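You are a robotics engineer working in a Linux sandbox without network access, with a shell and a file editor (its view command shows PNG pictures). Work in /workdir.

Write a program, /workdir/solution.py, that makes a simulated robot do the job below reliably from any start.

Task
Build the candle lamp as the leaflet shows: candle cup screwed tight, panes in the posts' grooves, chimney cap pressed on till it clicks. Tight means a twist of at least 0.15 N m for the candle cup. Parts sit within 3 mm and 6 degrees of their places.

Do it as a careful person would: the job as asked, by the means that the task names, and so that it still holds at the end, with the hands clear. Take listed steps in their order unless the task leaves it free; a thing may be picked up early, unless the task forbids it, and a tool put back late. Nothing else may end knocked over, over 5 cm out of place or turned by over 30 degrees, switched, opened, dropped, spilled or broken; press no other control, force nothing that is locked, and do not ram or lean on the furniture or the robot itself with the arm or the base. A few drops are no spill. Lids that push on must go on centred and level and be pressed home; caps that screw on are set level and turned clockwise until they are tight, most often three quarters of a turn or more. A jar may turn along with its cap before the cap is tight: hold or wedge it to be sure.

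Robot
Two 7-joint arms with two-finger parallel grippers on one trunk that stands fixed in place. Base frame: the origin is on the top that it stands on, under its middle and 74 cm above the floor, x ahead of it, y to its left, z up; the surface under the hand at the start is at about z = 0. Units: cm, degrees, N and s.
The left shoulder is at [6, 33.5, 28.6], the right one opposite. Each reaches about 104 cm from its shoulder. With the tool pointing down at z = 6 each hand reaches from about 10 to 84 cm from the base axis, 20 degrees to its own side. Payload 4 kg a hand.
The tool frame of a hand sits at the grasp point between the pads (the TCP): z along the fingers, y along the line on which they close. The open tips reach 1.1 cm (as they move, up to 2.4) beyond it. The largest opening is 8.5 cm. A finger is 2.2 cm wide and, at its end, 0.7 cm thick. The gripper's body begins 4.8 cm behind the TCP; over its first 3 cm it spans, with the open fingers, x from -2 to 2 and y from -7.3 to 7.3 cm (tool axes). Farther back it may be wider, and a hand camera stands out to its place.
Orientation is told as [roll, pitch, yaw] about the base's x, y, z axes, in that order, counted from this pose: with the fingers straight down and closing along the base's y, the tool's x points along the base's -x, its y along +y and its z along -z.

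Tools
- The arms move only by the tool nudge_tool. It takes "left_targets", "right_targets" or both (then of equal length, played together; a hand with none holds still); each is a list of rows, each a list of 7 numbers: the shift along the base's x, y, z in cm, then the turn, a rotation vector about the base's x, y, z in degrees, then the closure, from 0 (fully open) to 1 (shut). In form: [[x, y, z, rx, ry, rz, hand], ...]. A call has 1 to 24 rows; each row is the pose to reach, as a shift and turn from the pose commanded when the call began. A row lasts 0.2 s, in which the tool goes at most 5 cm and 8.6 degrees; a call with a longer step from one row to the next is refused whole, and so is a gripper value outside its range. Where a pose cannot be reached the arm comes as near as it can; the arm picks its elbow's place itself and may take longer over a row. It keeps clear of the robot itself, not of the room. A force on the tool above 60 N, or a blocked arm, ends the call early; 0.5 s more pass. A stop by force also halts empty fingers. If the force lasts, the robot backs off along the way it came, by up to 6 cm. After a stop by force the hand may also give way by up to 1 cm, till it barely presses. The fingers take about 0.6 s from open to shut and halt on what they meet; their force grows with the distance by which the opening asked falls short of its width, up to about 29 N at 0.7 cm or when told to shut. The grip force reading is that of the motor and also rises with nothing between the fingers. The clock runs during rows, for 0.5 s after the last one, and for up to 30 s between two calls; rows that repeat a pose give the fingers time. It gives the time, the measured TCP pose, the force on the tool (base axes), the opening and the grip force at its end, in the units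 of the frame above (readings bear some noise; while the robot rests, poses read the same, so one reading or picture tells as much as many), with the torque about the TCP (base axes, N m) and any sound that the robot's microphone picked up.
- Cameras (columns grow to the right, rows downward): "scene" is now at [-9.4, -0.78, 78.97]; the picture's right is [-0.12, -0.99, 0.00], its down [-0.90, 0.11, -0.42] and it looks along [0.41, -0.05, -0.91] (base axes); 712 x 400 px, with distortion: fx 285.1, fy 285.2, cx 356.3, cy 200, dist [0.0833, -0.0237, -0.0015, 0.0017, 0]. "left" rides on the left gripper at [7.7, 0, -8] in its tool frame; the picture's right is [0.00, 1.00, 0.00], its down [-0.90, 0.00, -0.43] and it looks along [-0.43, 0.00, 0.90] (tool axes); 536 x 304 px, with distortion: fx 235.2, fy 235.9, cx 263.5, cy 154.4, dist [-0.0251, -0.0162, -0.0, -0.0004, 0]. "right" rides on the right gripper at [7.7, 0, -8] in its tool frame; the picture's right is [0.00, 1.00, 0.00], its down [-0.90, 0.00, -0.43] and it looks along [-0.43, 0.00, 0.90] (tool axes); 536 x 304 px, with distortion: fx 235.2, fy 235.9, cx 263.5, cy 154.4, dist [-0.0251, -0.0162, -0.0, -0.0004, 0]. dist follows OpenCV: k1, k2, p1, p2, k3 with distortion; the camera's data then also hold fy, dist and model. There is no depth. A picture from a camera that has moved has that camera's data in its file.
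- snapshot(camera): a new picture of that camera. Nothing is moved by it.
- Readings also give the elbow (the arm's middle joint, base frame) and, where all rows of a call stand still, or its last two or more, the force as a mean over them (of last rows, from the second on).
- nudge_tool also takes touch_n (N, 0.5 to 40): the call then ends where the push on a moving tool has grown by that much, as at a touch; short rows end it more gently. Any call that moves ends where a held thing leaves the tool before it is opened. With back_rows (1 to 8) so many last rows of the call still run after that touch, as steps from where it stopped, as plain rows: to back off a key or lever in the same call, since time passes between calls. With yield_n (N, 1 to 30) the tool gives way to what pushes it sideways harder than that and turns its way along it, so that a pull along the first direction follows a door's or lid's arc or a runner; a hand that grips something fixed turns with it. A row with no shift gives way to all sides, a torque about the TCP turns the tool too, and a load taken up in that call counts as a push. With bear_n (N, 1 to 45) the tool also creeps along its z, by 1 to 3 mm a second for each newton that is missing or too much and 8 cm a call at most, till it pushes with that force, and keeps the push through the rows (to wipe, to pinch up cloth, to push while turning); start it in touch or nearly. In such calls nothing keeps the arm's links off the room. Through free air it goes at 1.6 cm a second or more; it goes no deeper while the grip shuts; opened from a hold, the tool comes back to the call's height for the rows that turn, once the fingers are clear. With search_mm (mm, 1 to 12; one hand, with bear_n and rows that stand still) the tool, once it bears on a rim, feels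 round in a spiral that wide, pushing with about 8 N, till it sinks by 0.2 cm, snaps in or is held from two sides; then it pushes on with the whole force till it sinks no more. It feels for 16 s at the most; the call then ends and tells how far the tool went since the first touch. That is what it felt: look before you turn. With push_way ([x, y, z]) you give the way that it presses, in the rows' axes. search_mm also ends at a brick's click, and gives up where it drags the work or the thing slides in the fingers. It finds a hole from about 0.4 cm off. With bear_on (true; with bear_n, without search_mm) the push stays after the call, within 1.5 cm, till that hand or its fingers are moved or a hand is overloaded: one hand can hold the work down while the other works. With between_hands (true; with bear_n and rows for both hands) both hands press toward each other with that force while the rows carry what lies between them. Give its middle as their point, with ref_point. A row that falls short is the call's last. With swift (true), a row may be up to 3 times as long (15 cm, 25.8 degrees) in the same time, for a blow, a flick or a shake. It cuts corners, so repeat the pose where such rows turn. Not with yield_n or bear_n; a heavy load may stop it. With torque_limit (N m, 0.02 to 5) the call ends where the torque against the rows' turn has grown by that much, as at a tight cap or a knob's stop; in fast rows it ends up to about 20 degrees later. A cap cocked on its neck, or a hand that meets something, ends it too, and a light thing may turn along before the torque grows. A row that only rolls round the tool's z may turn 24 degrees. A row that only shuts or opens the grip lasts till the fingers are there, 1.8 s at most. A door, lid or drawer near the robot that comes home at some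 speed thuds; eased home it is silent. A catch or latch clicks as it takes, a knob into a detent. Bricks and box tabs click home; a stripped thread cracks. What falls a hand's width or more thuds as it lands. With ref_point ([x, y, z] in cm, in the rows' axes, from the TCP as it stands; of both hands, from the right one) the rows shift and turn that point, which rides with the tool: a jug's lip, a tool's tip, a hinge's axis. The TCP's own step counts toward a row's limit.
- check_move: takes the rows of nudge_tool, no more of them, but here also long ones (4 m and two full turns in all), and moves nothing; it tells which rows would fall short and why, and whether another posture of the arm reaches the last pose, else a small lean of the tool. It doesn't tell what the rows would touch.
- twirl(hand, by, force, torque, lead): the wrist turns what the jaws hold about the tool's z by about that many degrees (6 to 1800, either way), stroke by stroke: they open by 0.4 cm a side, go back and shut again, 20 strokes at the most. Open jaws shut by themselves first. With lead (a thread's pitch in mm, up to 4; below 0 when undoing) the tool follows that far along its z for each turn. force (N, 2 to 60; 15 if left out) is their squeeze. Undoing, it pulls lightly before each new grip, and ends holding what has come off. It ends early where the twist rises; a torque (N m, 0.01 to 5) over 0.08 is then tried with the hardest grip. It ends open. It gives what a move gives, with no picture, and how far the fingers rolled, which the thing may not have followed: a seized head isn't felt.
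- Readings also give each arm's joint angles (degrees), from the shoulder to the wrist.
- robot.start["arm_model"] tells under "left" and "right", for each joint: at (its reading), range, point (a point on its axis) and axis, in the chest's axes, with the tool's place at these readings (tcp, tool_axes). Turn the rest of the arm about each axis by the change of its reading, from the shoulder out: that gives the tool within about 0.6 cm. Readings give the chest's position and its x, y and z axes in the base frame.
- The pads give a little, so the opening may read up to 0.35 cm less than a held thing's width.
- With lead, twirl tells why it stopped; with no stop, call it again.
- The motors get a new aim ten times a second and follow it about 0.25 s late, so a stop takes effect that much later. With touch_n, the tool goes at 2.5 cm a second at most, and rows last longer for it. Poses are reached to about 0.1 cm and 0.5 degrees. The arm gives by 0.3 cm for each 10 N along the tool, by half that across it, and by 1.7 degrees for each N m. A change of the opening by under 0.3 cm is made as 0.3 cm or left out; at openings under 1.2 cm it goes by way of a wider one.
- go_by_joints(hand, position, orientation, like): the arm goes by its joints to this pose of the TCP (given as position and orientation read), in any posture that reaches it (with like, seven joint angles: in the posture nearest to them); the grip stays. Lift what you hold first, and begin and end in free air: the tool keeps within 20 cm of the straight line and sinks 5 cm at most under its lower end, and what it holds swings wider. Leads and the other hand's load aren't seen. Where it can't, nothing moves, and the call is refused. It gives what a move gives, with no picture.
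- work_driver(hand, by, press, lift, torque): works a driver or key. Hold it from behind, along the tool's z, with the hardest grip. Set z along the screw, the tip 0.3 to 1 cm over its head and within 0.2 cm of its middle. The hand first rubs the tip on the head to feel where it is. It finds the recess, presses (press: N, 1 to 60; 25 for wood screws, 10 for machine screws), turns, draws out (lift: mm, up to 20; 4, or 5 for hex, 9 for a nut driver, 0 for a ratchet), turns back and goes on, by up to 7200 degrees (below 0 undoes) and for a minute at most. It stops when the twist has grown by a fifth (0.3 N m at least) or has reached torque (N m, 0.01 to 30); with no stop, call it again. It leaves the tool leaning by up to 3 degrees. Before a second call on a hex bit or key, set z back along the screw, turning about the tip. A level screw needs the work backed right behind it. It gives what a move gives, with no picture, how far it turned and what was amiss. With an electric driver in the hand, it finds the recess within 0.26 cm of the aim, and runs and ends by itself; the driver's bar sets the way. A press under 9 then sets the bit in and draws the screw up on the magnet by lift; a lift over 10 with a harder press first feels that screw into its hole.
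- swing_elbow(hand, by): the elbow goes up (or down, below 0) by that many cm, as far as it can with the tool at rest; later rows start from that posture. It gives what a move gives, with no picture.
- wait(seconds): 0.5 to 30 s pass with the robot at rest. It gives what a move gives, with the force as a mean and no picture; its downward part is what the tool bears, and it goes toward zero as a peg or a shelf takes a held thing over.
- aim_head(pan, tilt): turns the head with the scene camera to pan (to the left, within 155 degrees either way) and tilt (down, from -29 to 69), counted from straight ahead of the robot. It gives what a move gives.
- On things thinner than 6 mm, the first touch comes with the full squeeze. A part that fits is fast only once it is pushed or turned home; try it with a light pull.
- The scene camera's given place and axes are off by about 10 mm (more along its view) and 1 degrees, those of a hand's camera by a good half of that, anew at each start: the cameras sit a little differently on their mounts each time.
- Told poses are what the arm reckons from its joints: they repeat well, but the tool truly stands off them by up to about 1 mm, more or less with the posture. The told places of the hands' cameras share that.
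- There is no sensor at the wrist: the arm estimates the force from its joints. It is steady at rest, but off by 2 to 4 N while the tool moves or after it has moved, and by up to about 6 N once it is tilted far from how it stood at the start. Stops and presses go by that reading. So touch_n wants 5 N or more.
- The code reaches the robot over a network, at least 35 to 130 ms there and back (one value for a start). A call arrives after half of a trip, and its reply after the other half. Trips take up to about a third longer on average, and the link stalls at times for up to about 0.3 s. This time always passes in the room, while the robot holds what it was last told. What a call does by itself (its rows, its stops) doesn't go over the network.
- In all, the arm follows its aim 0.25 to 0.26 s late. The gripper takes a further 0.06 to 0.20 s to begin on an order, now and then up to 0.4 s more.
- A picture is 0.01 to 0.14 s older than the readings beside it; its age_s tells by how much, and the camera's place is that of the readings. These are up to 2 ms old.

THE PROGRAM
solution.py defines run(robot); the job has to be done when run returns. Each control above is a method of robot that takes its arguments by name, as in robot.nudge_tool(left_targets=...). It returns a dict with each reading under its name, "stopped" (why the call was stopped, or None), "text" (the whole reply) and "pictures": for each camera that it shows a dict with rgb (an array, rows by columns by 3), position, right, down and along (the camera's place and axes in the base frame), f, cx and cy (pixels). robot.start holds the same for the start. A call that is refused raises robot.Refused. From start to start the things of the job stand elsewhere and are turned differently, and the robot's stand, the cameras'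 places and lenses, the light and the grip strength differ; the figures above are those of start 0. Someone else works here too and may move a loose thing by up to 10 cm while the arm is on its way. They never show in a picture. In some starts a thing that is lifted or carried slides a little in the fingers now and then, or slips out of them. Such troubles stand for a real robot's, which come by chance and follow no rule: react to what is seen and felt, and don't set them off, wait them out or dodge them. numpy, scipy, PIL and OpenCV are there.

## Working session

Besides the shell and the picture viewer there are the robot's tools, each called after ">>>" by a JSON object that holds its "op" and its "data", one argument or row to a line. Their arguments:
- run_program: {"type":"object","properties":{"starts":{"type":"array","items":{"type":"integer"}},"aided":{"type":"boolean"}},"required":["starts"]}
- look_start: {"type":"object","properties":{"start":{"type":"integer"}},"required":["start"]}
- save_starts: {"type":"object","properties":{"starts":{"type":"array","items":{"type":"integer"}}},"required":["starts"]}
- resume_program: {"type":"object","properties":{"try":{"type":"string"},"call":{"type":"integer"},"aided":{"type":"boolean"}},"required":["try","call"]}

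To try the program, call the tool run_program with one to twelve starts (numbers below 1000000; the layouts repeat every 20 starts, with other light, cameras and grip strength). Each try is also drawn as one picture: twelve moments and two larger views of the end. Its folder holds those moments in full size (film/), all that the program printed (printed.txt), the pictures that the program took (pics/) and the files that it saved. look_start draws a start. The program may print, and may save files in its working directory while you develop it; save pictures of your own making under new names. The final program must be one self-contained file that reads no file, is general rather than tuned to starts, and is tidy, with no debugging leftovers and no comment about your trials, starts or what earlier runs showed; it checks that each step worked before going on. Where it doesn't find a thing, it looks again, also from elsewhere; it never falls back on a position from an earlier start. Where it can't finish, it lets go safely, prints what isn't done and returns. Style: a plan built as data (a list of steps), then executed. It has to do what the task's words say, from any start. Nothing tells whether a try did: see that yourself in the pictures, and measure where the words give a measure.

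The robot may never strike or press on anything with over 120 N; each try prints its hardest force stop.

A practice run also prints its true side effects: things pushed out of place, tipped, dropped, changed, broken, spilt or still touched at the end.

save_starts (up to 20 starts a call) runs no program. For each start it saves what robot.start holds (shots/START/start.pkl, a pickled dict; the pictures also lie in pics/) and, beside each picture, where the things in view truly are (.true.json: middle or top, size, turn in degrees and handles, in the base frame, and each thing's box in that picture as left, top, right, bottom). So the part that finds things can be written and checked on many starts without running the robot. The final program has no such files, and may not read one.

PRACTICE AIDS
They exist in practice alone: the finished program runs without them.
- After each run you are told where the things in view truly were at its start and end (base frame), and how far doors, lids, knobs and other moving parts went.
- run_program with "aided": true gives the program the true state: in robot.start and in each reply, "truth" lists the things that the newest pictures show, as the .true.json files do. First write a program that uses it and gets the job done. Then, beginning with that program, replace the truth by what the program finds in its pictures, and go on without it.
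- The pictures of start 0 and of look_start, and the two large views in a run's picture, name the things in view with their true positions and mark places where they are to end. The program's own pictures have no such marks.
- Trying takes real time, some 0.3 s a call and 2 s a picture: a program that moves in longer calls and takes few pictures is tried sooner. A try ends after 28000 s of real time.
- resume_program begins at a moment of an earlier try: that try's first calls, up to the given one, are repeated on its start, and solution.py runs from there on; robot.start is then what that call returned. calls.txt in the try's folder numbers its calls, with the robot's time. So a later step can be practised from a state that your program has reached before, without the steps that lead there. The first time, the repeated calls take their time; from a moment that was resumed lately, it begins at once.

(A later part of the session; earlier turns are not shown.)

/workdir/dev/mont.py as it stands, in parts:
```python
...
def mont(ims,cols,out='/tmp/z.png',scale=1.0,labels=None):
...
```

```bash
cd /workdir; cat runs/010_start1/printed.txt | cut -c1-200 | head -40
```

```text
   NEWKEY "right joints allow a turn about the tool's z of" [340.0, -80.0]
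   NEWKEY 'left_mean force' [0.13, 0.1, -0.57]
   NEWKEY 'right_mean force' [-0.1, -0.13, 1.41]
[0 0 0] [0 0 0] | e [0.02 0.01 0.  ] r [-0.09  0.05  0.1 ] tip [ 0.01 -0.01  0.  ] F [ 0.  -0.1  1.5] [48.5, 12.4, -2.0, 101.5, 0.4, 66.2, 99.5] 2.3
[0 0 0] [0 0 0] | e [0.02 0.01 0.  ] r [-0.09  0.05  0.1 ] tip [ 0.01 -0.01  0.  ] F [ 0.  -0.1  1.4] [48.5, 12.4, -2.0, 101.6, 0.4, 66.2, 99.5] 3.2
[ 0.   0.  -0.5] [0 0 0] | e [ 0.02  0.   -0.04] r [-0.09  0.05  0.1 ] tip [ 0.01 -0.02 -0.04] F [-0.6 -0.3  2.3] [48.5, 12.7, -2.1, 102.2, 0.5, 65.2, 99.4] 4.0
[ 0.   0.  -0.5] [0 0 0] | e [0.03 0.02 0.03] r [-0.09  0.05  0.1 ] tip [0.02 0.   0.03] F [-0.2 -1.   2. ] [48.5, 12.9, -2.1, 102.7, 0.5, 64.4, 99.4] 4.8
[ 0.   0.  -0.5] [0 0 0] | e [ 0.01  0.01 -0.02] r [-0.09  0.05  0.1 ] tip [-0.   -0.01 -0.02] F [ 0.2 -0.7  2.4] [48.4, 13.3, -2.2, 103.4, 0.5, 63.4, 99.4] 5.6
[ 0.   0.  -0.5] [0 0 0] | e [0.04 0.02 0.03] r [-0.09  0.05  0.1 ] tip [0.03 0.   0.03] F [0.8 0.  2.6] [48.4, 13.6, -2.2, 103.9, 0.6, 62.6, 99.4] 6.4
[ 0.   0.  -0.5] [0 0 0] | e [ 0.05  0.02 -0.02] r [-0.09  0.05  0.1 ] tip [ 0.04  0.   -0.02] F [-0.4  0.4  1.4] [48.3, 14.0, -2.3, 104.5, 0.6, 61.6, 99.3] 7.2
[0.03 0.   0.  ] [0 0 0] | e [0.02 0.03 0.01] r [0.  0.  0.1] tip [0.02 0.03 0.01] F [-0.4  0.4  1.4] [48.3, 14.0, -2.3, 104.5, 0.6, 61.6, 99.3] 8.0
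[0.03 0.   0.  ] [0 0 0] | e [-0.01  0.03  0.  ] r [-0.09  0.05  0.1 ] tip [-0.02  0.01  0.  ] F [-0.5  0.4  1.4] [48.3, 14.0, -2.3, 104.5, 0.6, 61.6, 99.3] 8.8
[0.03 0.   0.  ] [0 0 0] | e [-0.04  0.03  0.  ] r [-0.09  0.05  0.1 ] tip [-0.05  0.01  0.  ] F [-0.4  0.4  1.4] [48.3, 14.0, -2.3, 104.5, 0.6, 61.6, 99.3] 9.6
[0.03 0.   0.  ] [0 0 0] | e [ 0.04  0.02 -0.01] r [-0.09  0.05  0.1 ] tip [ 0.03  0.   -0.01] F [-0.8  0.5  1.2] [48.2, 14.0, -2.2, 104.4, 0.6, 61.6, 99.5] 10.4
[0.03 0.   0.  ] [0 0 0] | e [-0.    0.03 -0.01] r [-0.09  0.05  0.1 ] tip [-0.01  0.01 -0.01] F [-0.8  0.5  1.3] [48.2, 14.0, -2.2, 104.4, 0.6, 61.6, 99.5] 11.2
[0.03 0.   0.  ] [0 0 0] | e [-0.03  0.03  0.  ] r [-0.09  0.05  0.1 ] tip [-0.04  0.01  0.  ] F [-0.8  0.4  1.3] [48.2, 14.0, -2.2, 104.4, 0.6, 61.6, 99.5] 12.0
[-0.03  0.    0.  ] [0 0 0] | e [-0.    0.03  0.  ] r [-0.09  0.05  0.1 ] tip [-0.01  0.01  0.  ] F [-0.8  0.5  1.3] [48.2, 14.0, -2.2, 104.4, 0.6, 61.6, 99.5] 12.8
[-0.03  0.    0.  ] [0 0 0] | e [0.03 0.03 0.  ] r [-0.09  0.05  0.1 ] tip [0.02 0.01 0.  ] F [-0.8  0.5  1.2] [48.2, 14.0, -2.2, 104.4, 0.6, 61.6, 99.5] 13.6
[-0.03  0.    0.  ] [0 0 0] | e [0.06 0.03 0.  ] r [-0.09  0.05  0.1 ] tip [0.05 0.01 0.  ] F [-0.8  0.6  1.3] [48.2, 14.0, -2.2, 104.4, 0.6, 61.6, 99.5] 14.4
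[-0.03  0.    0.  ] [0 0 0] | e [-0.02  0.04 -0.01] r [-0.09  0.05  0.2 ] tip [-0.03  0.02 -0.01] F [-0.6  0.3  1.5] [48.3, 14.0, -2.3, 104.5, 0.6, 61.6, 99.3] 15.2
[-0.03  0.    0.  ] [0 0 0] | e [0.03 0.03 0.  ] r [-0.09  0.05  0.1 ] tip [0.02 0.01 0.  ] F [-0.5  0.2  1.4] [48.3, 14.0, -2.3, 104.5, 0.6, 61.6, 99.3] 16.0
[-0.03  0.    0.  ] [0 0 0] | e [ 0.06  0.03 -0.01] r [-0.09  0.05  0.1 ] tip [ 0.05  0.01 -0.01] F [-0.6  0.2  1.4] [48.3, 14.0, -2.3, 104.5, 0.6, 61.6, 99.3] 16.8
[0.   0.04 0.  ] [0 0 0] | e [ 0.06 -0.01 -0.01] r [-0.09  0.05  0.1 ] tip [ 0.05 -0.03 -0.01] F [-0.5  0.2  1.4] [48.3, 14.0, -2.3, 104.5, 0.6, 61.6, 99.3] 17.6
[0.   0.04 0.  ] [0 0 0] | e [ 0.05 -0.05 -0.01] r [-0.09  0.05  0.1 ] tip [ 0.04 -0.07 -0.01] F [-0.5  0.1  1.4] [48.3, 14.0, -2.3, 104.5, 0.6, 61.6, 99.3] 18.3
[0.   0.04 0.  ] [0 0 0] | e [-0.05  0.04 -0.03] r [-0.09  0.05  0.2 ] tip [-0.06  0.02 -0.03] F [-1.  -0.2  0.7] [48.5, 14.0, -2.4, 104.4, 0.6, 61.6, 99.1] 19.1
[0.   0.04 0.  ] [0 0 0] | e [-0.05 -0.02 -0.03] r [-0.09  0.05  0.1 ] tip [-0.06 -0.04 -0.03] F [-0.9 -0.1  0.7] [48.5, 14.0, -2.4, 104.5, 0.6, 61.6, 99.1] 19.9
[ 0.   -0.04  0.  ] [0 0 0] | e [-0.05  0.03 -0.03] r [-0.09  0.05  0.1 ] tip [-0.06  0.01 -0.03] F [-1.  -0.1  0.7] [48.5, 14.0, -2.4, 104.5, 0.6, 61.6, 99.1] 20.7
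[ 0.   -0.04  0.  ] [0 0 0] | e [-0.05  0.06 -0.03] r [-0.09  0.05  0.1 ] tip [-0.06  0.04 -0.03] F [-0.9 -0.1  0.7] [48.5, 14.0, -2.4, 104.5, 0.6, 61.6, 99.1] 21.5
[ 0.   -0.04  0.  ] [0 0 0] | e [-0.06  0.01 -0.01] r [0.  0.  0.1] tip [-0.06  0.01 -0.01] F [-0.6  0.   0.4] [48.4, 13.9, -2.3, 104.6, 0.6, 61.6, 99.2] 22.3
[ 0.   -0.04  0.  ] [0 0 0] | e [-0.06  0.06 -0.01] r [-0.09  0.05  0.1 ] tip [-0.07  0.04 -0.01] F [-0.6  0.   0.3] [48.4, 13.9, -2.3, 104.6, 0.6, 61.6, 99.2] 23.1
[ 0.   0.1 -0.5] [0 0 0] | e [ 0.03 -0.02  0.04] r [-0.09  0.05  0.1 ] tip [ 0.02 -0.04  0.04] F [-1.8  0.8  1.5] [48.3, 14.3, -2.4, 105.0, 0.7, 60.8, 99.2] 23.9
[ 0.   0.1 -0.5] [0 0 0] | e [ 0.03 -0.02  0.04] r [-0.09  0.05  0.2 ] tip [ 0.02 -0.04  0.04] F [-1.3  0.8  0.9] [48.4, 14.8, -2.5, 105.4, 0.7, 60.0, 99.1] 24.7
[ 0.   0.1 -0.5] [0 0 0] | e [ 0.04 -0.   -0.03] r [-0.09  0.05  0.2 ] tip [ 0.03 -0.02 -0.03] F [-0.9  0.   1.6] [48.4, 15.3, -2.5, 105.9, 0.8, 58.9, 98.9] 25.5
[ 0.05 -0.1  -0.5 ] [0 0 0] | e [-0.01  0.    0.03] r [-0.09  0.05  0.1 ] tip [-0.02 -0.02  0.03] F [-1.3  0.8  1.9] [48.3, 15.6, -2.6, 106.5, 0.8, 58.1, 99.0] 26.3
[ 0.05 -0.1  -0.5 ] [0 0 0] | e [ 0.03 -0.02  0.04] r [-0.09  0.05  0.1 ] tip [ 0.02 -0.04  0.04] F [-2.1 -0.2  3.3] [48.1, 15.9, -2.5, 107.0, 0.8, 57.2, 99.2] 27.1
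[ 0.05 -0.1  -0.5 ] [0 0 0] | e [-0.02 -0.05  0.03] r [-0.09  0.05  0.1 ] tip [-0.03 -0.07  0.03] F [-1.1  0.2  2.9] [47.9, 16.2, -2.6, 107.7, 0.8, 56.2, 99.3] 27.9
[0 0 0] [0.1 0.  0. ] | e [-0.01 -0.03  0.07] r [-0.1 -0.   0.1] tip [-0.01 -0.05  0.07] F [-1.1  0.3  2.9] [47.9, 16.1, -2.6, 107.7, 0.8, 56.2, 99.3] 28.7
[0 0 0] [0.1 0.  0. ] | e [-0.01 -0.03  0.06] r [-0.29  0.05  0.1 ] tip [-0.02 -0.09  0.06] F [-1.1  0.3  2.9] [47.9, 16.1, -2.6, 107.7, 0.8, 56.2, 99.3] 29.5
[0 0 0] [0.1 0.  0. ] | e [-0.01  0.02 -0.03] r [ 0.15 -0.03  0.1 ] tip [-0.    0.05 -0.03] F [-1.   0.2  2.8] [47.7, 16.0, -2.7, 108.2, 0.5, 55.5, 99.6] 30.3
[0 0 0] [0.1 0.  0. ] | e [-0.01  0.01 -0.03] r [ 0.05 -0.03  0.2 ] tip [-0.    0.02 -0.03] F [-0.9  0.4  2.7] [47.7, 16.0, -2.7, 108.2, 0.5, 55.5, 99.6] 31.1
```

```bash
cd /workdir; ls; ls runs; cd dev; ls -la; echo ----; cat base.py; echo ----; cat kin.py; echo ----; cat hlp.py
```

```text
dev
pics
runs
shots
show.py
solution.py
start0
002_start6
003_start6
004_start6
005_start1
006_start1
007_start3
008_start3
009_start3
010_start1
total 126624
drwxr-xr-x 2 agent agent      4096 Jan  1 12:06 .
drwxr-xr-x 7 agent agent      4096 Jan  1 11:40 ..
-rw-r--r-- 1 agent agent      2999 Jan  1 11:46 base.py
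-rw-r--r-- 1 agent agent       651 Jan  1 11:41 ex1.py
-rw-r--r-- 1 agent agent      1669 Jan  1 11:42 ex2.py
-rw-r--r-- 1 agent agent      1254 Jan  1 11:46 ex3.py
-rw-r--r-- 1 agent agent      1106 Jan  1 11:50 ex4.py
-rw-r--r-- 1 agent agent       619 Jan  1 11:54 g1.py
-rw-r--r-- 1 agent agent       774 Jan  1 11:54 g2.py
-rw-r--r-- 1 agent agent      1201 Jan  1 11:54 g3.py
-rw-r--r-- 1 agent agent      1407 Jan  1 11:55 hlp.py
-rw-r--r-- 1 agent agent      2275 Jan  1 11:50 kin.py
-rw-r--r-- 1 agent agent       844 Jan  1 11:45 mont.py
-rw-r--r-- 1 agent agent       988 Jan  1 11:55 t1.py
-rw-r--r-- 1 agent agent       458 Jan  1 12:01 t2.py
-rw-r--r-- 1 agent agent       995 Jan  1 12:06 t3.py
-rw-r--r-- 1 agent agent 129587637 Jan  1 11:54 views1.pkl
-rw-r--r-- 1 agent agent      3538 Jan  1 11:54 vis0.py
----
import numpy as np, cv2, pickle
from scipy.spatial.transform import Rotation as Rot
np.set_printoptions(precision=2,suppress=True,linewidth=200)
R0=np.diag([-1.,1,-1])
def rpy2R(o): return Rot.from_euler('xyz',o,degrees=True).as_matrix()@R0
def Rz(a): return Rot.from_euler('z',a,degrees=True).as_matrix()
def Ry(a): return Rot.from_euler('y',a,degrees=True).as_matrix()
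def Rx(a): return Rot.from_euler('x',a,degrees=True).as_matrix()
SEEN=set()
class Arm:
    def __init__(s,robot,name):
        s.r=robot; s.n=name; s.g=0.; s.read(robot.start)
        if s.last[name+'_grip_width']<8.3: s.g=1.
    def read(s,rep):
        s.last=rep; s.p=np.array(rep[s.n+'_position'],float); s.R=rpy2R(rep[s.n+'_orientation']); s.w=rep[s.n+'_grip_width']; s.F=np.array(rep[s.n+'_contact_force']); s.T=np.array(rep[s.n+'_wrist_torque'])
        for k in rep:
            if k not in SEEN:
                if SEEN: print('   NEWKEY',repr(k),repr(rep[k])[:300])
        SEEN.update(rep.keys())
    def rows(s,rows,**kw):
        rep=s.r.nudge_tool(**{s.n+'_targets':[[float(v) for v in r] for r in rows]},**kw); s.read(rep); return rep
    def go(s,p=None,R=None,g=None,step=4.5,ast=8,hold=0,**kw):
        p=s.p if p is None else np.array(p,float); R=s.R if R is None else R
        if g is not None: s.g=g
        for _ in range(6):
            rv=Rot.from_matrix(R@s.R.T).as_rotvec(degrees=True)
            n=max(1,int(np.ceil(max(np.linalg.norm(p-s.p)/step,np.linalg.norm(rv)/ast))))
            d=p-s.p
            m=min(24-hold,n)
            rows=[list(d*k/n)+list(rv*k/n)+[s.g] for k in range(1,m+1)]
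            rows+=[rows[-1]]*hold
            rep=s.rows(rows,**kw)
            if rep['stopped']: print('STOP',rep['stopped']); break
            if m==n: break
        if np.linalg.norm(p-s.p)>0.6 and not rep['stopped']: print('SHORT',p,s.p,rep['text'][-600:])
        return rep
    def rel(s,d=(0,0,0),rv=(0,0,0),g=None,n=1,hold=0,**kw):
        if g is not None: s.g=g
        rows=[list(np.array(d)*k/n)+list(np.array(rv)*k/n)+[s.g] for k in range(1,n+1)]
        return s.rows(rows+[rows[-1]]*hold,**kw)
    def st(s,tag=''):
        r=s.last; print(tag,'t',r['t'],s.p,r[s.n+'_orientation'],'w',s.w,'F',s.F,'T',s.T,'gf',r[s.n+'_finger_force'],'stop',r['stopped'],{k:v for k,v in r.items() if 'sound' in k or 'hear' in k})
    def cam_at(s,target,dist,yaw,elev):
        R=Rz(yaw)@Ry(-(64.5-elev))@R0
        al=R@np.array([-.43,0,.9028]); c=np.array(target)-al*dist
        return c-R@np.array([7.7,0,-8]),R
    def shot(a,name):
        r=a.r.snapshot(camera=a.n); SHOTS[name]=(r['pictures'][a.n],r.get('truth'),a.last[a.n+'_position'],a.last[a.n+'_orientation'],a.w,a.n); pickle.dump(SHOTS,open('shots.pkl','wb')); return r
    def view(a,name,t,d,yaw,el,safe=24):
        p,R=a.cam_at(t,d,yaw,el)
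        if a.p[2]<safe: a.go([a.p[0],a.p[1],safe])
        a.go([p[0],p[1],max(safe,p[2])],R)
        rep=a.go(p,R,hold=2); print(name,p,a.p,rep[a.n+'_joint angles'])
        a.shot(name)
SHOTS={}
----
SH=np.array([6,-33.5,28.58]); L1,L2,L3=42.08,31.43,30.95
LIM=np.array([[-175,175],[-126,126],[-175,175],[2,145],[-175,175],[-117,117],[-175,175]],float)
MIR=np.diag([1.,-1,1])
def wrap(a): return (a+180)%360-180
def ik(side,p,R,psi=0.):
    p=np.array(p,float)
    if side=='left': p=MIR@p; R=MIR@R@MIR
    d=p-L3*R[:,2]-SH; D=np.linalg.norm(d)
    c=(D*D-L1*L1-L2*L2)/(2*L1*L2)
    if abs(c)>=1: return None
    q4=np.degrees(np.arccos(c)); u=d/D
    a=(D*D+L1*L1-L2*L2)/(2*D); r=np.sqrt(L1*L1-a*a)
    up=np.array([0,0,1.])-u[2]*u; up/=np.linalg.norm(up)
    out=np.cross(u,up)
    E=a*u+r*(np.cos(np.radians(psi))*up+np.sin(np.radians(psi))*out)
    e1=E/L1; e2=(d-E)/L2
    q1=np.degrees(np.arctan2(e1[1],e1[0])); q2=np.degrees(np.arccos(e1[2]))
    az=np.degrees(np.arctan2(d[1],d[0]))
    if abs(wrap(q1-az))>100: q1=wrap(q1+180); q2=-q2
    F=Rz(q1)@Ry(q2); f=F.T@e2
    q3=-np.degrees(np.arctan2(f[1],f[0]))
    F=F@Rz(-q3)@Ry(q4); W=F.T@R@np.diag([-1.,-1,1])
    q6=np.degrees(np.arccos(np.clip(W[2,2],-1,1))); q5=-np.degrees(np.arctan2(W[1,2],W[0,2])); q7=-np.degrees(np.arctan2(W[2,1],-W[2,0]))
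    return np.array([q1,q2,q3,q4,q5,q6,q7])
def R2rpy(R): return Rot.from_matrix(R@R0.T).as_euler('xyz',degrees=True)
def best_ik(side,p,R):
    best=None
    for psi in (10,0,20,-10,30,-20,40,50):
        q=ik(side,p,R,psi)
        if q is None: return None
        m=min((q-LIM[:,0]).min(),(LIM[:,1]-q).min())
        sc=min(m,25)-abs(psi-10)*.2
        if m>1 and (best is None or sc>best[0]): best=(sc,q)
    return None if best is None else best[1]
def jump(a,p,R):
    q=best_ik(a.n,p,R)
    if q is None: print('NOIK',p); return False
    try:
        rep=a.r.go_by_joints(hand=a.n,position=[float(v) for v in p],orientation=[float(v) for v in R2rpy(R)],like=[float(v) for v in q])
    except a.r.Refused as e:
        print('REFUSED',p,q,e); return False
    t0=a.last['t']; a.read(rep); print('jump',q.round(0),rep[a.n+'_joint angles'],a.p-p,round(rep['t']-t0,1),rep['stopped']); return True
def view(a,name,t,d,yaw,el,safe=27):
    p,R=a.cam_at(t,d,yaw,el)
    if a.p[2]<safe-.5: a.go([a.p[0],a.p[1],safe])
    if not jump(a,np.array([p[0],p[1],max(safe,p[2])]),R): return
    rep=a.go(p,R,hold=2); print(name,p,a.p,rep[a.n+'_joint angles'])
    a.shot(name)
----
def tip(w): return -3.27+np.sqrt(5.712**2-(w/2-.49)**2)
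def G(w): return float(np.clip(1-w/8.5,0,1))
def tr(a,name,i=0):
    t=[x for x in a.last['truth'] if name in x['name']]
    return t[i] if len(t)>i else None
def ptr(a,*names):
    for x in a.last['truth']:
        if any(n in x['name'] for n in names): print('     ',x['name'],x['centre'],x['yaw'],x['tilt'],x['foot_top_z'],{k:v for k,v in x.items() if k not in('name','centre','yaw','tilt','foot_top_z','size')})
def extra(rep):
    skip=('t:','left_','right_','chest','head','left joints','right joints')
    e=[l for l in rep['text'].split('\n') if not l.startswith(skip)]
    if e: print('    >>',e)
def fine(a,p,R,n=3):
    for k in range(n):
        a.go(p,R)
        e=a.p-p; r=Rot.from_matrix(a.R@R.T).as_rotvec(degrees=True)
        if np.abs(e).max()<.03 and np.abs(r).max()<.12: break
    print('   fine',k,e,r)
def hover(a,xy,yaw,z=28):
    if a.p[2]<z-1: a.go([a.p[0],a.p[1],z])
    return jump(a,np.array([xy[0],xy[1],z]),Rz(yaw)@R0)
def slide(a,xy,yaw,z):
    R=Rz(yaw)@R0
    a.go([a.p[0],a.p[1],z]); a.go([xy[0],xy[1],z],R)
def pick(a,xy,ztcp,yaw,w,name):
    R=Rz(yaw)@R0
    hover(a,xy,yaw); a.go([xy[0],xy[1],ztcp+6],R,g=G(w+1.6)); a.shot(name+'_pre')
    fine(a,np.array([xy[0],xy[1],ztcp]),R); a.st('at')
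    rep=a.rel(g=1.0); a.st('grip'); extra(rep)
    rep=a.rel((0,0,5),n=2); a.st('lift'); extra(rep); a.shot(name+'_held')
```

```bash
cd /workdir/dev; cat vis0.py; echo ----; cat g2.py; echo ----; cat mont.py; echo; ls ../shots/0 ../shots/0/pics; python3 -c "
import json
d=json.load(open('/workdir/shots/0/pics/'+[f for f in __import__('os').listdir('/workdir/shots/0/pics') if 'scene' in f and 'true' in f][0]))
print(json.dumps(d)[:3500])"
```

```text
import numpy as np, cv2, pickle
from scipy.spatial.transform import Rotation as Rot
from scipy.optimize import least_squares
np.set_printoptions(precision=3,suppress=True,linewidth=200)
def Rz(a): return Rot.from_euler('z',a,degrees=True).as_matrix()
class View:
    def __init__(s,pic):
        s.rgb=pic['rgb']; s.C0=np.array(pic['position'],float); M=np.array([pic['right'],pic['down'],pic['along']],float).T
        u,_,vt=np.linalg.svd(M); s.R0=u@vt; s.pic=pic; s.set(np.zeros(6))
        s.im=s.rgb.astype(np.float32)
    def set(s,c):
        s.C=s.C0+s.R0@c[:3]; s.R=s.R0@Rot.from_rotvec(c[3:],degrees=True).as_matrix()
    def proj(s,P):
        q=(np.asarray(P,float)-s.C)@s.R; x=q[...,0]/q[...,2]; y=q[...,1]/q[...,2]; p=s.pic; k1,k2,p1,p2,k3=p['dist']
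        r=x*x+y*y; f=1+r*(k1+r*(k2+r*k3))
        return np.stack([p['f']*(x*f+2*p1*x*y+p2*(r+2*x*x))+p['cx'],p['fy']*(y*f+p1*(r+2*y*y)+2*p2*x*y)+p['cy']],-1)
    def sample(s,uv):
        sh=uv.shape[:-1]; m=uv.reshape(-1,sh[-1],2).astype(np.float32)
        return cv2.remap(s.im,m[...,0],m[...,1],cv2.INTER_CUBIC).reshape(*sh,3)
    def plane(s,o,ex,ey,w,h,res):
        a=np.arange(-w/2,w/2,res);b=np.arange(-h/2,h/2,res)
        P=np.array(o)+a[None,:,None]*np.array(ex)+b[:,None,None]*np.array(ey)
        return s.sample(s.proj(P)).clip(0,255).astype(np.uint8)
def seg(a,b,n,t=.12):
    a=np.array(a,float);b=np.array(b,float);k=np.linspace(t,1-t,n)[:,None]
    return np.hstack([a+(b-a)*k,np.tile((b-a)/np.linalg.norm(b-a),(n,1))])
def square(cx,cy,h,z,n,t=.15):
    c=[(cx+h,cy+h,z),(cx-h,cy+h,z),(cx-h,cy-h,z),(cx+h,cy-h,z)]
    return np.vstack([seg(c[i],c[(i+1)%4],n,t) for i in range(4)])
def circle(r,z,n):
    a=np.arange(n)*2*np.pi/n
    return np.c_[r*np.cos(a),r*np.sin(a),np.full(n,z),-np.sin(a),np.cos(a),0*a]
def place(E,x,y,yaw,z=0):
    R=Rz(yaw); return np.hstack([E[:,:3]@R.T+[x,y,z],E[:,3:]@R.T])
def find(v,E,k):
    uv=v.proj(E[:,:3]); t=v.proj(E[:,:3]+.01*E[:,3:])-uv; t/=np.linalg.norm(t,axis=1)[:,None]; n=np.c_[-t[:,1],t[:,0]]
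    s=np.arange(-k-1,k+1.01,.25)
    pr=sum(v.sample(uv[:,None]+s[None,:,None]*n[:,None]+d*t[:,None]) for d in (-1,0,1))/3
    g=np.linalg.norm(pr[:,4:]-pr[:,:-4],axis=2); s=s[2:-2]
    i=(g*np.exp(-.5*(s/(k*1.0))**2))[:,1:-1].argmax(1)+1; r=np.arange(len(g))
    for _ in range(2):
        i=np.clip(i+(g[r,i+1]>g[r,i]).astype(int)-(g[r,i-1]>g[r,i]),1,g.shape[1]-2)
    a,b,c=g[r,i-1],g[r,i],g[r,i+1]; d=s[i]+.25*np.clip(.5*(a-c)/np.minimum(a-2*b+c,-1e-6),-1,1)
    ok=(b>6)&(uv[:,0]>5)&(uv[:,0]<530)&(uv[:,1]>5)&(uv[:,1]<298)
    return uv+d[:,None]*n,n,ok
def fit(views,model,x0,sig,ks=(8,5,3,2,1.5,1.5)):
    x=np.array(x0,float); x0=x.copy(); sig=np.array(sig,float)
    for k in ks:
        ob=[]
        for v in views: E=model(x,v); ob.append(find(v,E,k))
        def res(x):
            out=[]
            for v,(uv,n,ok) in zip(views,ob):
                E=model(x,v); out.append((((v.proj(E[:,:3])-uv)*n).sum(1))[ok])
            return np.concatenate(out+[(x-x0)/sig*.3])
        r=least_squares(res,x,loss='cauchy',f_scale=max(.3,k/5),diff_step=None); x=r.x
    print('med res',np.median(np.abs(r.fun)),len(r.fun))
    return x
def draw(v,E,scale=4,pad=15):
    uv=v.proj(E[:,:3]); lo=np.maximum(uv.min(0)-pad,0).astype(int); hi=(uv.max(0)+pad).astype(int)
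    im=cv2.resize(np.ascontiguousarray(v.rgb[lo[1]:hi[1],lo[0]:hi[0]]),None,fx=scale,fy=scale,interpolation=cv2.INTER_CUBIC)
    for p in uv: cv2.circle(im,tuple(((p-lo+.5)*scale*16-8).astype(int)),12,(0,255,255),-1,cv2.LINE_AA,4)
    return im
----
from vis0 import *
from mont import mont
CAL={}
D={}
for run,names in (('006_start1',[f'lfoot{i}' for i in range(5)]+['post4','post5']),('005_start1',['foot0','foot1','foot2','foot3','pane1','g0.8'])):
    d=pickle.load(open(f'../runs/{run}/shots.pkl','rb'))
    V=[View(d[n][0]) for n in names]
    def model(x,v):
        v.set(x[:6]); X,Y,yaw,z,h,p,hh=x[6:]
        E=np.vstack([square(0,0,h,z,14)]+[square(a*p,b*p,hh,z,3,.25) for a in(-1,1) for b in (-1,1)])
        return place(E,X,Y,yaw)
    x=fit(V,model,[0]*6+[29.5,.6,0,2.1,5.7,4.1,.5],[.3]*3+[.2]*3+[.1,.1,.02,.3,.001,.3,.2],ks=(14,12,8,5,3,2,1.5,1.5))
    print(x); CAL[run]=x[:6]
    for n in d:
        v=View(d[n][0]); v.set(x[:6]); D[('L' if run[2]=='6' else 'R')+n]=v
pickle.dump(D,open('views1.pkl','wb'))
----
import pickle,cv2,numpy as np,sys
from PIL import Image
def mont(ims,cols,out='/tmp/z.png',scale=1.0,labels=None):
    ims=[cv2.resize(np.ascontiguousarray(i),None,fx=scale,fy=scale,interpolation=cv2.INTER_CUBIC) for i in ims]
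    h=max(i.shape[0] for i in ims); w=max(i.shape[1] for i in ims)
    rows=(len(ims)+cols-1)//cols
    g=np.zeros((rows*h,cols*w,3),np.uint8)
    for k,i in enumerate(ims):
        if i.ndim==2: i=np.dstack([i]*3)
        if labels: cv2.putText(i,str(labels[k]),(3,14),cv2.FONT_HERSHEY_SIMPLEX,.5,(0,255,255),1)
        g[k//cols*h:k//cols*h+i.shape[0],k%cols*w:k%cols*w+i.shape[1]]=i
    Image.fromarray(g).save(out)
if __name__=='__main__':
    d=pickle.load(open(sys.argv[1],'rb'))
    names=sys.argv[4:] or list(d)
    mont([d[n][0]['rgb'] for n in names],int(sys.argv[2]),scale=float(sys.argv[3]),labels=names)

../shots/0:
pics
start.pkl

../shots/0/pics:
000_left.json
000_left.png
000_left.true.json
000_right.json
000_right.png
000_right.true.json
000_scene.json
000_scene.png
000_scene.true.json
{"time_s": 0.0, "things": [{"name": "lamp foot", "centre": [32.1, -9.1, 1.7], "size": [11.4, 11.4, 3.3], "yaw": -107.0, "tilt": 0, "foot_top_z": [0.0, 3.3], "box": [344, 164, 387, 205]}, {"name": "drip dish", "centre": [44.7, 4.2, 0.5], "size": [4.5, 4.5, 0.9], "yaw": -7.0, "tilt": 0, "foot_top_z": [0.0, 0.9], "box": [313, 149, 327, 162]}, {"name": "lamp candle", "centre": [44.1, -5.3, 2.5], "size": [2.0, 2.0, 5.0], "yaw": -101.0, "tilt": 0, "foot_top_z": [0.0, 5.0], "box": [346, 144, 352, 157]}, {"name": "grooved post", "centre": [21.2, 1.9, 8.2], "size": [1.8, 1.8, 13.7], "yaw": 96.0, "tilt": 0, "foot_top_z": [1.3, 15.0], "box": [326, 200, 337, 224]}, {"name": "grooved post", "centre": [25.8, 6.4, 8.2], "size": [1.8, 1.8, 13.7], "yaw": -174.0, "tilt": 0, "foot_top_z": [1.3, 15.0], "box": [307, 186, 320, 211]}, {"name": "grooved post", "centre": [31.1, 2.9, 8.2], "size": [1.8, 1.8, 13.7], "yaw": 96.0, "tilt": 0, "foot_top_z": [1.3, 15.0], "box": [318, 165, 330, 193]}, {"name": "grooved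 post", "centre": [35.7, 7.4, 8.2], "size": [1.8, 1.8, 13.7], "yaw": 96.0, "tilt": 0, "foot_top_z": [1.3, 15.0], "box": [301, 152, 315, 181]}, {"name": "amber pane", "centre": [25.0, -23.4, 6.9], "size": [7.1, 0.3, 11.3], "yaw": -103.0, "tilt": 1, "foot_top_z": [1.2, 12.5], "box": [406, 180, 440, 198]}, {"name": "amber pane", "centre": [30.1, -24.6, 6.9], "size": [7.1, 0.3, 11.3], "yaw": -103.0, "tilt": 1, "foot_top_z": [1.2, 12.5], "box": [407, 162, 440, 182]}, {"name": "amber pane", "centre": [34.7, -25.7, 6.9], "size": [7.1, 0.3, 11.3], "yaw": -103.0, "tilt": 1, "foot_top_z": [1.2, 12.5], "box": [408, 148, 439, 168]}, {"name": "amber pane", "centre": [39.6, -26.9, 6.9], "size": [7.1, 0.3, 11.3], "yaw": -103.0, "tilt": 1, "foot_top_z": [1.2, 12.5], "box": [408, 133, 439, 154]}, {"name": "lamp top frame", "centre": [8.2, -20.4, 0.6], "size": [11.4, 11.4, 1.2], "yaw": -93.0, "tilt": 0, "foot_top_z": [0.0, 1.2], "box": [396, 235, 446, 281]}, {"name": "lamp roof", "centre": [38.5, 17.8, 3.3], "size": [12.4, 12.4, 6.6], "yaw": -92.0, "tilt": 0, "foot_top_z": [0.0, 6.6], "box": [255, 157, 298, 196]}, {"name": "candle cup", "centre": [16.5, -11.2, 1.5], "size": [2.7, 2.7, 3.0], "yaw": -1.0, "tilt": 0, "foot_top_z": [0.0, 3.0], "box": [377, 225, 387, 236]}, {"name": "chimney cap", "centre": [11.7, 3.9, 1.1], "size": [4.4, 4.4, 2.1], "yaw": 47.0, "tilt": 0, "foot_top_z": [0.0, 2.1], "box": [322, 247, 338, 263]}, {"name": "fondue fork", "centre": [26.6, 25.2, 9.3], "size": [1.1, 1.1, 16.2], "yaw": -90.0, "tilt": 0, "foot_top_z": [1.2, 17.4], "box": [227, 188, 251, 214]}]}
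```

View /workdir/start0/pics/000_scene.png

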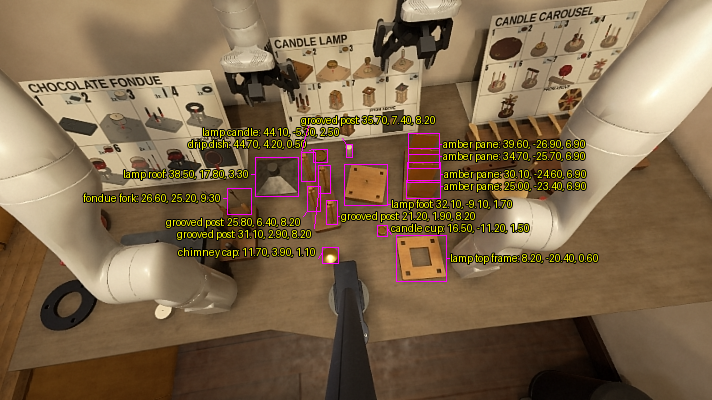

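```bash
cd /workdir/dev; cat > lay.py <<'E'
import json,glob,numpy as np
def layout(s):
    T=[]
    for c in ('scene','left','right'):
        for t in json.load(open(f'/workdir/shots/{s}/pics/000_{c}.true.json'))['things']:
            if not any(t['name']==u['name'] and t['centre']==u['centre'] for u in T): T.append(t)
    return T
if __name__=='__main__':
    for s in range(20):
        T=layout(s); o=f'{s:2d} '
        for n in ('lamp foot','drip dish','candle cup','lamp candle','top frame','lamp roof','chimney cap'):
            t=[x for x in T if n in x['name']]
            o+=f"{n.split()[-1]}({t[0]['centre'][0]:.0f},{t[0]['centre'][1]:.0f}"+(f",{t[0]['yaw']:.0f}" if n in('lamp foot','top frame','lamp roof') else '')+") " if t else f'{n}(?) '
        for n in ('post','pane'):
            t=[x for x in T if x['name'].endswith(n) and ('grooved' in x['name'] or 'amber' in x['name'])]
            o+=n+' '+' '.join(f"({x['centre'][0]:.0f},{x['centre'][1]:.0f})" for x in t)+(f" y{t[0]['yaw']:.0f} " if t else '')
        print(o)
        print('      other',[(x['name'],x['centre'][:2]) for x in T if not any(n in x['name'] for n in ('lamp','drip dish','candle cup','chimney cap','grooved','amber'))])
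E
python3 lay.py; cat t3.py; cat t1.py; cat t2.py
```

```text
 0 foot(32,-9,-107) dish(45,4) cup(16,-11) candle(44,-5) frame(8,-20,-93) roof(38,18,-92) cap(12,4) post (21,2) (26,6) (31,3) (36,7) y96 pane (25,-23) (30,-25) (35,-26) (40,-27) y-103 
      other [('fondue fork', [26.6, 25.2])]
 1 foot(30,1,-90) dish(43,9) cup(45,-10) candle(43,1) frame(9,-12,80) roof(40,28,179) cap(13,-0) post (18,12) (23,17) (28,13) (33,17) y92 pane (24,-11) (29,-11) (34,-11) (39,-11) y-90 
      other [('fondue leaflet', [49.5, 58.0])]
 2 foot(32,2,-177) dish(26,28) cup(6,10) candle(45,0) frame(14,-20,163) roof(39,27,-85) cap(13,1) post (21,13) (26,17) (31,13) (36,17) y90 pane (30,-11) (35,-11) (40,-11) (44,-12) y-94 
      other [('pane holder', [37.2, -11.2])]
 3 foot(30,-8,-90) dish(41,-8) cup(15,-13) candle(15,8) frame(24,-36,-176) roof(49,18,-86) cap(2,-15) post (20,2) (25,6) (30,2) (35,6) y92 pane (23,-22) (28,-23) (33,-23) (38,-23) y-93 
      other []
 4 foot(27,-3,-79) dish(18,21) cup(44,11) candle(44,-6) frame(10,-15,-50) roof(38,23,-92) cap(15,1) post (22,9) (27,13) (32,9) (37,13) y90 pane (26,-24) (31,-21) (36,-20) (40,-18) y-66 
      other [('fondue fork', [26.6, 30.2])]
 5 foot(32,11,-87) dish(22,36) cup(39,-14) candle(18,7) frame(14,-13,138) roof(38,37,-97) cap(18,16) post (21,23) (26,27) (31,23) (36,27) y90 pane (26,-1) (32,-2) (36,-2) (42,-2) y-94 
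      other [('fondue leaflet', [49.5, 68.0])]
 6 foot(8,-14,91) dish(44,-1) cup(36,-5) candle(42,8) frame(20,-35,-103) roof(40,18,-88) cap(20,-7) post (21,3) (26,7) (31,3) (36,7) y90 pane (25,-20) (30,-21) (35,-21) (40,-22) y-96 
      other []
 7 foot(26,-10,-67) dish(39,-10) cup(15,-4) candle(12,7) frame(0,-16,16) roof(40,17,93) cap(27,18) post (21,3) (26,7) (31,3) (36,7) y90 pane (25,-26) (30,-25) (35,-24) (40,-24) y-82 
      other []
 8 foot(30,-8,-95) dish(18,14) cup(16,-20) candle(19,-5) frame(18,-34,-176) roof(38,17,-93) cap(14,-10) post (21,3) (26,7) (31,3) (36,7) y90 pane (23,-20) (28,-21) (33,-21) (38,-21) y-93 
      other []
 9 foot(24,-7,93) dish(41,-10) cup(11,-13) candle(34,-7) frame(24,-36,-88) roof(38,17,-178) cap(14,-23) post (21,3) (26,7) (31,2) (36,6) y87 pane (23,-21) (28,-20) (33,-20) (38,-20) y-86 
      other []
10 foot(30,-37,-97) dish(41,-30) cup(44,-37) candle(54,-12) frame(11,-50,163) roof(38,-12,-92) cap(25,-63) post (13,-27) (18,-22) (23,-26) (28,-22) y93 pane (24,-51) (29,-51) (34,-51) (39,-51) y-90 
      other [('fondue leaflet', [49.5, 18.0])]
11 foot(36,-39,-8) dish(23,-39) cup(14,-24) candle(27,-65) frame(10,-62,-138) roof(38,-14,-89) cap(15,-36) post (26,-28) (31,-24) (36,-28) (41,-25) y88 pane (24,-52) (30,-52) (34,-52) (39,-52) y-90 
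      other [('fondue fork', [26.6, 0.8])]
12 foot(30,-8,-90) dish(44,-1) cup(44,7) candle(45,-33) frame(23,-36,-92) roof(38,18,-86) cap(42,-11) post (20,2) (25,6) (30,2) (35,5) y87 pane (22,-20) (28,-20) (32,-20) (37,-21) y-93 
      other []
13 foot(36,-38,85) dish(41,-24) cup(28,-15) candle(37,-63) frame(11,-62,-22) roof(40,-12,-86) chimney cap(?) post (19,-27) (24,-23) (29,-27) (34,-23) y90 pane (24,-53) (29,-53) (34,-53) (39,-53) y-90 
      other [('carousel vane', [44.3, -75.8])]
14 foot(31,1,-89) dish(45,14) cup(16,9) candle(43,1) frame(11,-17,-64) roof(38,28,-86) cap(25,23) post (21,12) (26,15) (31,11) (36,15) y89 pane (23,-11) (28,-11) (33,-11) (38,-11) y-88 
      other []
15 foot(30,2,-90) dish(40,12) cup(44,-20) candle(34,-21) frame(20,-25,-117) roof(41,26,-88) cap(45,-13) post (18,11) (23,15) (28,11) (33,15) y89 pane (21,-11) (27,-11) (31,-11) (36,-10) y-87 
      other [('fondue fork', [26.6, 35.2])]
16 foot(30,-3,-90) dish(44,-3) cup(43,12) candle(51,22) frame(12,-13,-139) roof(38,23,-92) cap(28,21) post (19,6) (24,10) (29,6) (34,10) y90 pane (29,-16) (34,-16) (39,-16) (44,-16) y-93 
      other [('fondue fork', [26.6, 30.2])]
17 foot(30,-8,-90) dish(43,-2) cup(41,-19) candle(10,-0) frame(21,-36,-3) roof(38,19,-96) cap(11,11) post (20,2) (24,6) (30,2) (34,6) y89 pane (15,-20) (20,-20) (25,-20) (30,-20) y-89 
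      other []
18 foot(26,-37,-86) dish(44,-34) cup(44,-43) candle(37,-35) frame(9,-62,-142) roof(38,-12,-97) cap(11,-46) post (13,-27) (18,-23) (23,-27) (28,-23) y89 pane (24,-52) (29,-52) (34,-52) (39,-52) y-89 
      other [('fondue fork', [26.6, -4.8])]
19 foot(29,41,-92) dish(45,55) cup(41,45) candle(44,36) frame(7,19,-169) roof(38,68,-90) cap(10,43) post (23,54) (28,58) (33,54) (38,58) y90 pane (24,29) (29,29) (34,29) (39,29) y-90 
      other [('carousel vane', [44.4, 4.2])]
def run(robot):
    A=Arm(robot,'right')
    A.go([30,-4,26],Rz(-30)@R0)
    P=np.array([30,-4,26.]); R=Rz(-30)@R0
    def mv(d,rv=(0,0,0),n=1,hold=0,**kw):
        nonlocal P,R
        A.rel(d,rv,n=n,hold=hold,**kw); P=P+d; R=Rot.from_rotvec(rv,degrees=True).as_matrix()@R
        e=A.p-P; r=Rot.from_matrix(A.R@R.T).as_rotvec(degrees=True); t=e+12*(A.R[:,2]-R[:,2])
        print(np.array(d),np.array(rv),'| e',e,'r',r,'tip',t,'F',A.F,A.last['right_joint angles'],A.last['t'])
    for k in range(2): mv((0,0,0))
    for k in range(5): mv((0,0,-.5))
    for k in range(6): mv((.03,0,0))
    for k in range(6): mv((-.03,0,0))
    for k in range(4): mv((0,.04,0))
    for k in range(4): mv((0,-.04,0))
    for k in range(3): mv((0,.1,-.5))
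    for k in range(3): mv((.05,-.1,-.5))
    for k in range(4): mv((0,0,0),(.1,0,0))
    for k in range(4): mv((0,0,0),(-.1,0,0))
    for k in range(3): mv((0,0,.5))
    for k in range(3): mv((0,0,-1),n=4)
    for k in range(3): mv((0,0,-1),n=4,touch_n=6)
def run(robot):
    L=Arm(robot,'left'); A=Arm(robot,'right')
    jump(L,np.array([30,50,35.]),Rz(180)@R0)
    F=tr(A,'foot')['centre'][:2]; d=tr(A,'dish')['centre'][:2]; c=tr(A,'cup')['centre'][:2]
    pick(A,d,.12+tip(4.5),0,4.5,'dish'); ptr(A,'dish')
    slide(A,F,0,8); fine(A,np.array(F+[6.2]),R0); A.shot('dish_over'); A.st()
    rep=A.rel((0,0,-2.2),n=11,touch_n=6); A.st('down'); extra(rep)
    rep=A.rel(bear_n=8,search_mm=4,hold=2); A.st('search'); extra(rep)
    A.rel(g=G(5.7)); A.rel((0,0,6),n=2); A.shot('dish_on'); ptr(A,'dish','foot')
    view(A,'cupa',c+[2],13,0,64.5); view(A,'cupb',c+[2],13,0,89);view(A,'cupc',c+[2],13,-60,45)
    c=tr(A,'cup')['centre'][:2]
    pick(A,c,1.3+tip(2.6),-20,2.7,'cup'); ptr(A,'cup')
    slide(A,F,0,18); fine(A,np.array(F+[7.6]),R0); A.shot('cup_over'); A.st()
    rep=A.rel((0,0,-1.8),n=12,touch_n=6); A.st('down'); extra(rep)
    rep=A.rel(bear_n=8,search_mm=4,hold=2); A.st('search'); extra(rep); A.shot('cup_on');ptr(A,'cup','foot')
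def run(robot):
    A=Arm(robot,'right'); A.st(); ptr(A,'cup','foot','dish')
    P=np.array([29.3,-8.1,6.0])
    lim=.3
    for k in range(9):
        A.go(P,Rz(45)@R0,g=G(3.5),ast=8.5)
        A.rel(g=1.); A.st('grip')
        rep=A.rel((0,0,0),(0,0,-90),n=12,torque_limit=lim,bear_n=15); A.st('turn'); extra(rep); ptr(A,'cup','foot')
        if rep['stopped']: lim+=.15
        A.rel((0,0,.4),g=G(3.5))
    A.rel(g=G(3.6)); A.rel((0,0,6),n=2); A.shot('x')
```

```bash
cd /workdir; python3 - <<'E'
import sys; sys.path.insert(0,'dev')
from mont import mont
from PIL import Image; import numpy as np
mont([np.array(Image.open(f'shots/{s}/pics/000_scene.png').convert('RGB')) for s in (1,6,10,19)],2,scale=1.3,labels=[1,6,10,19])
E
```

```text
(no output)
```

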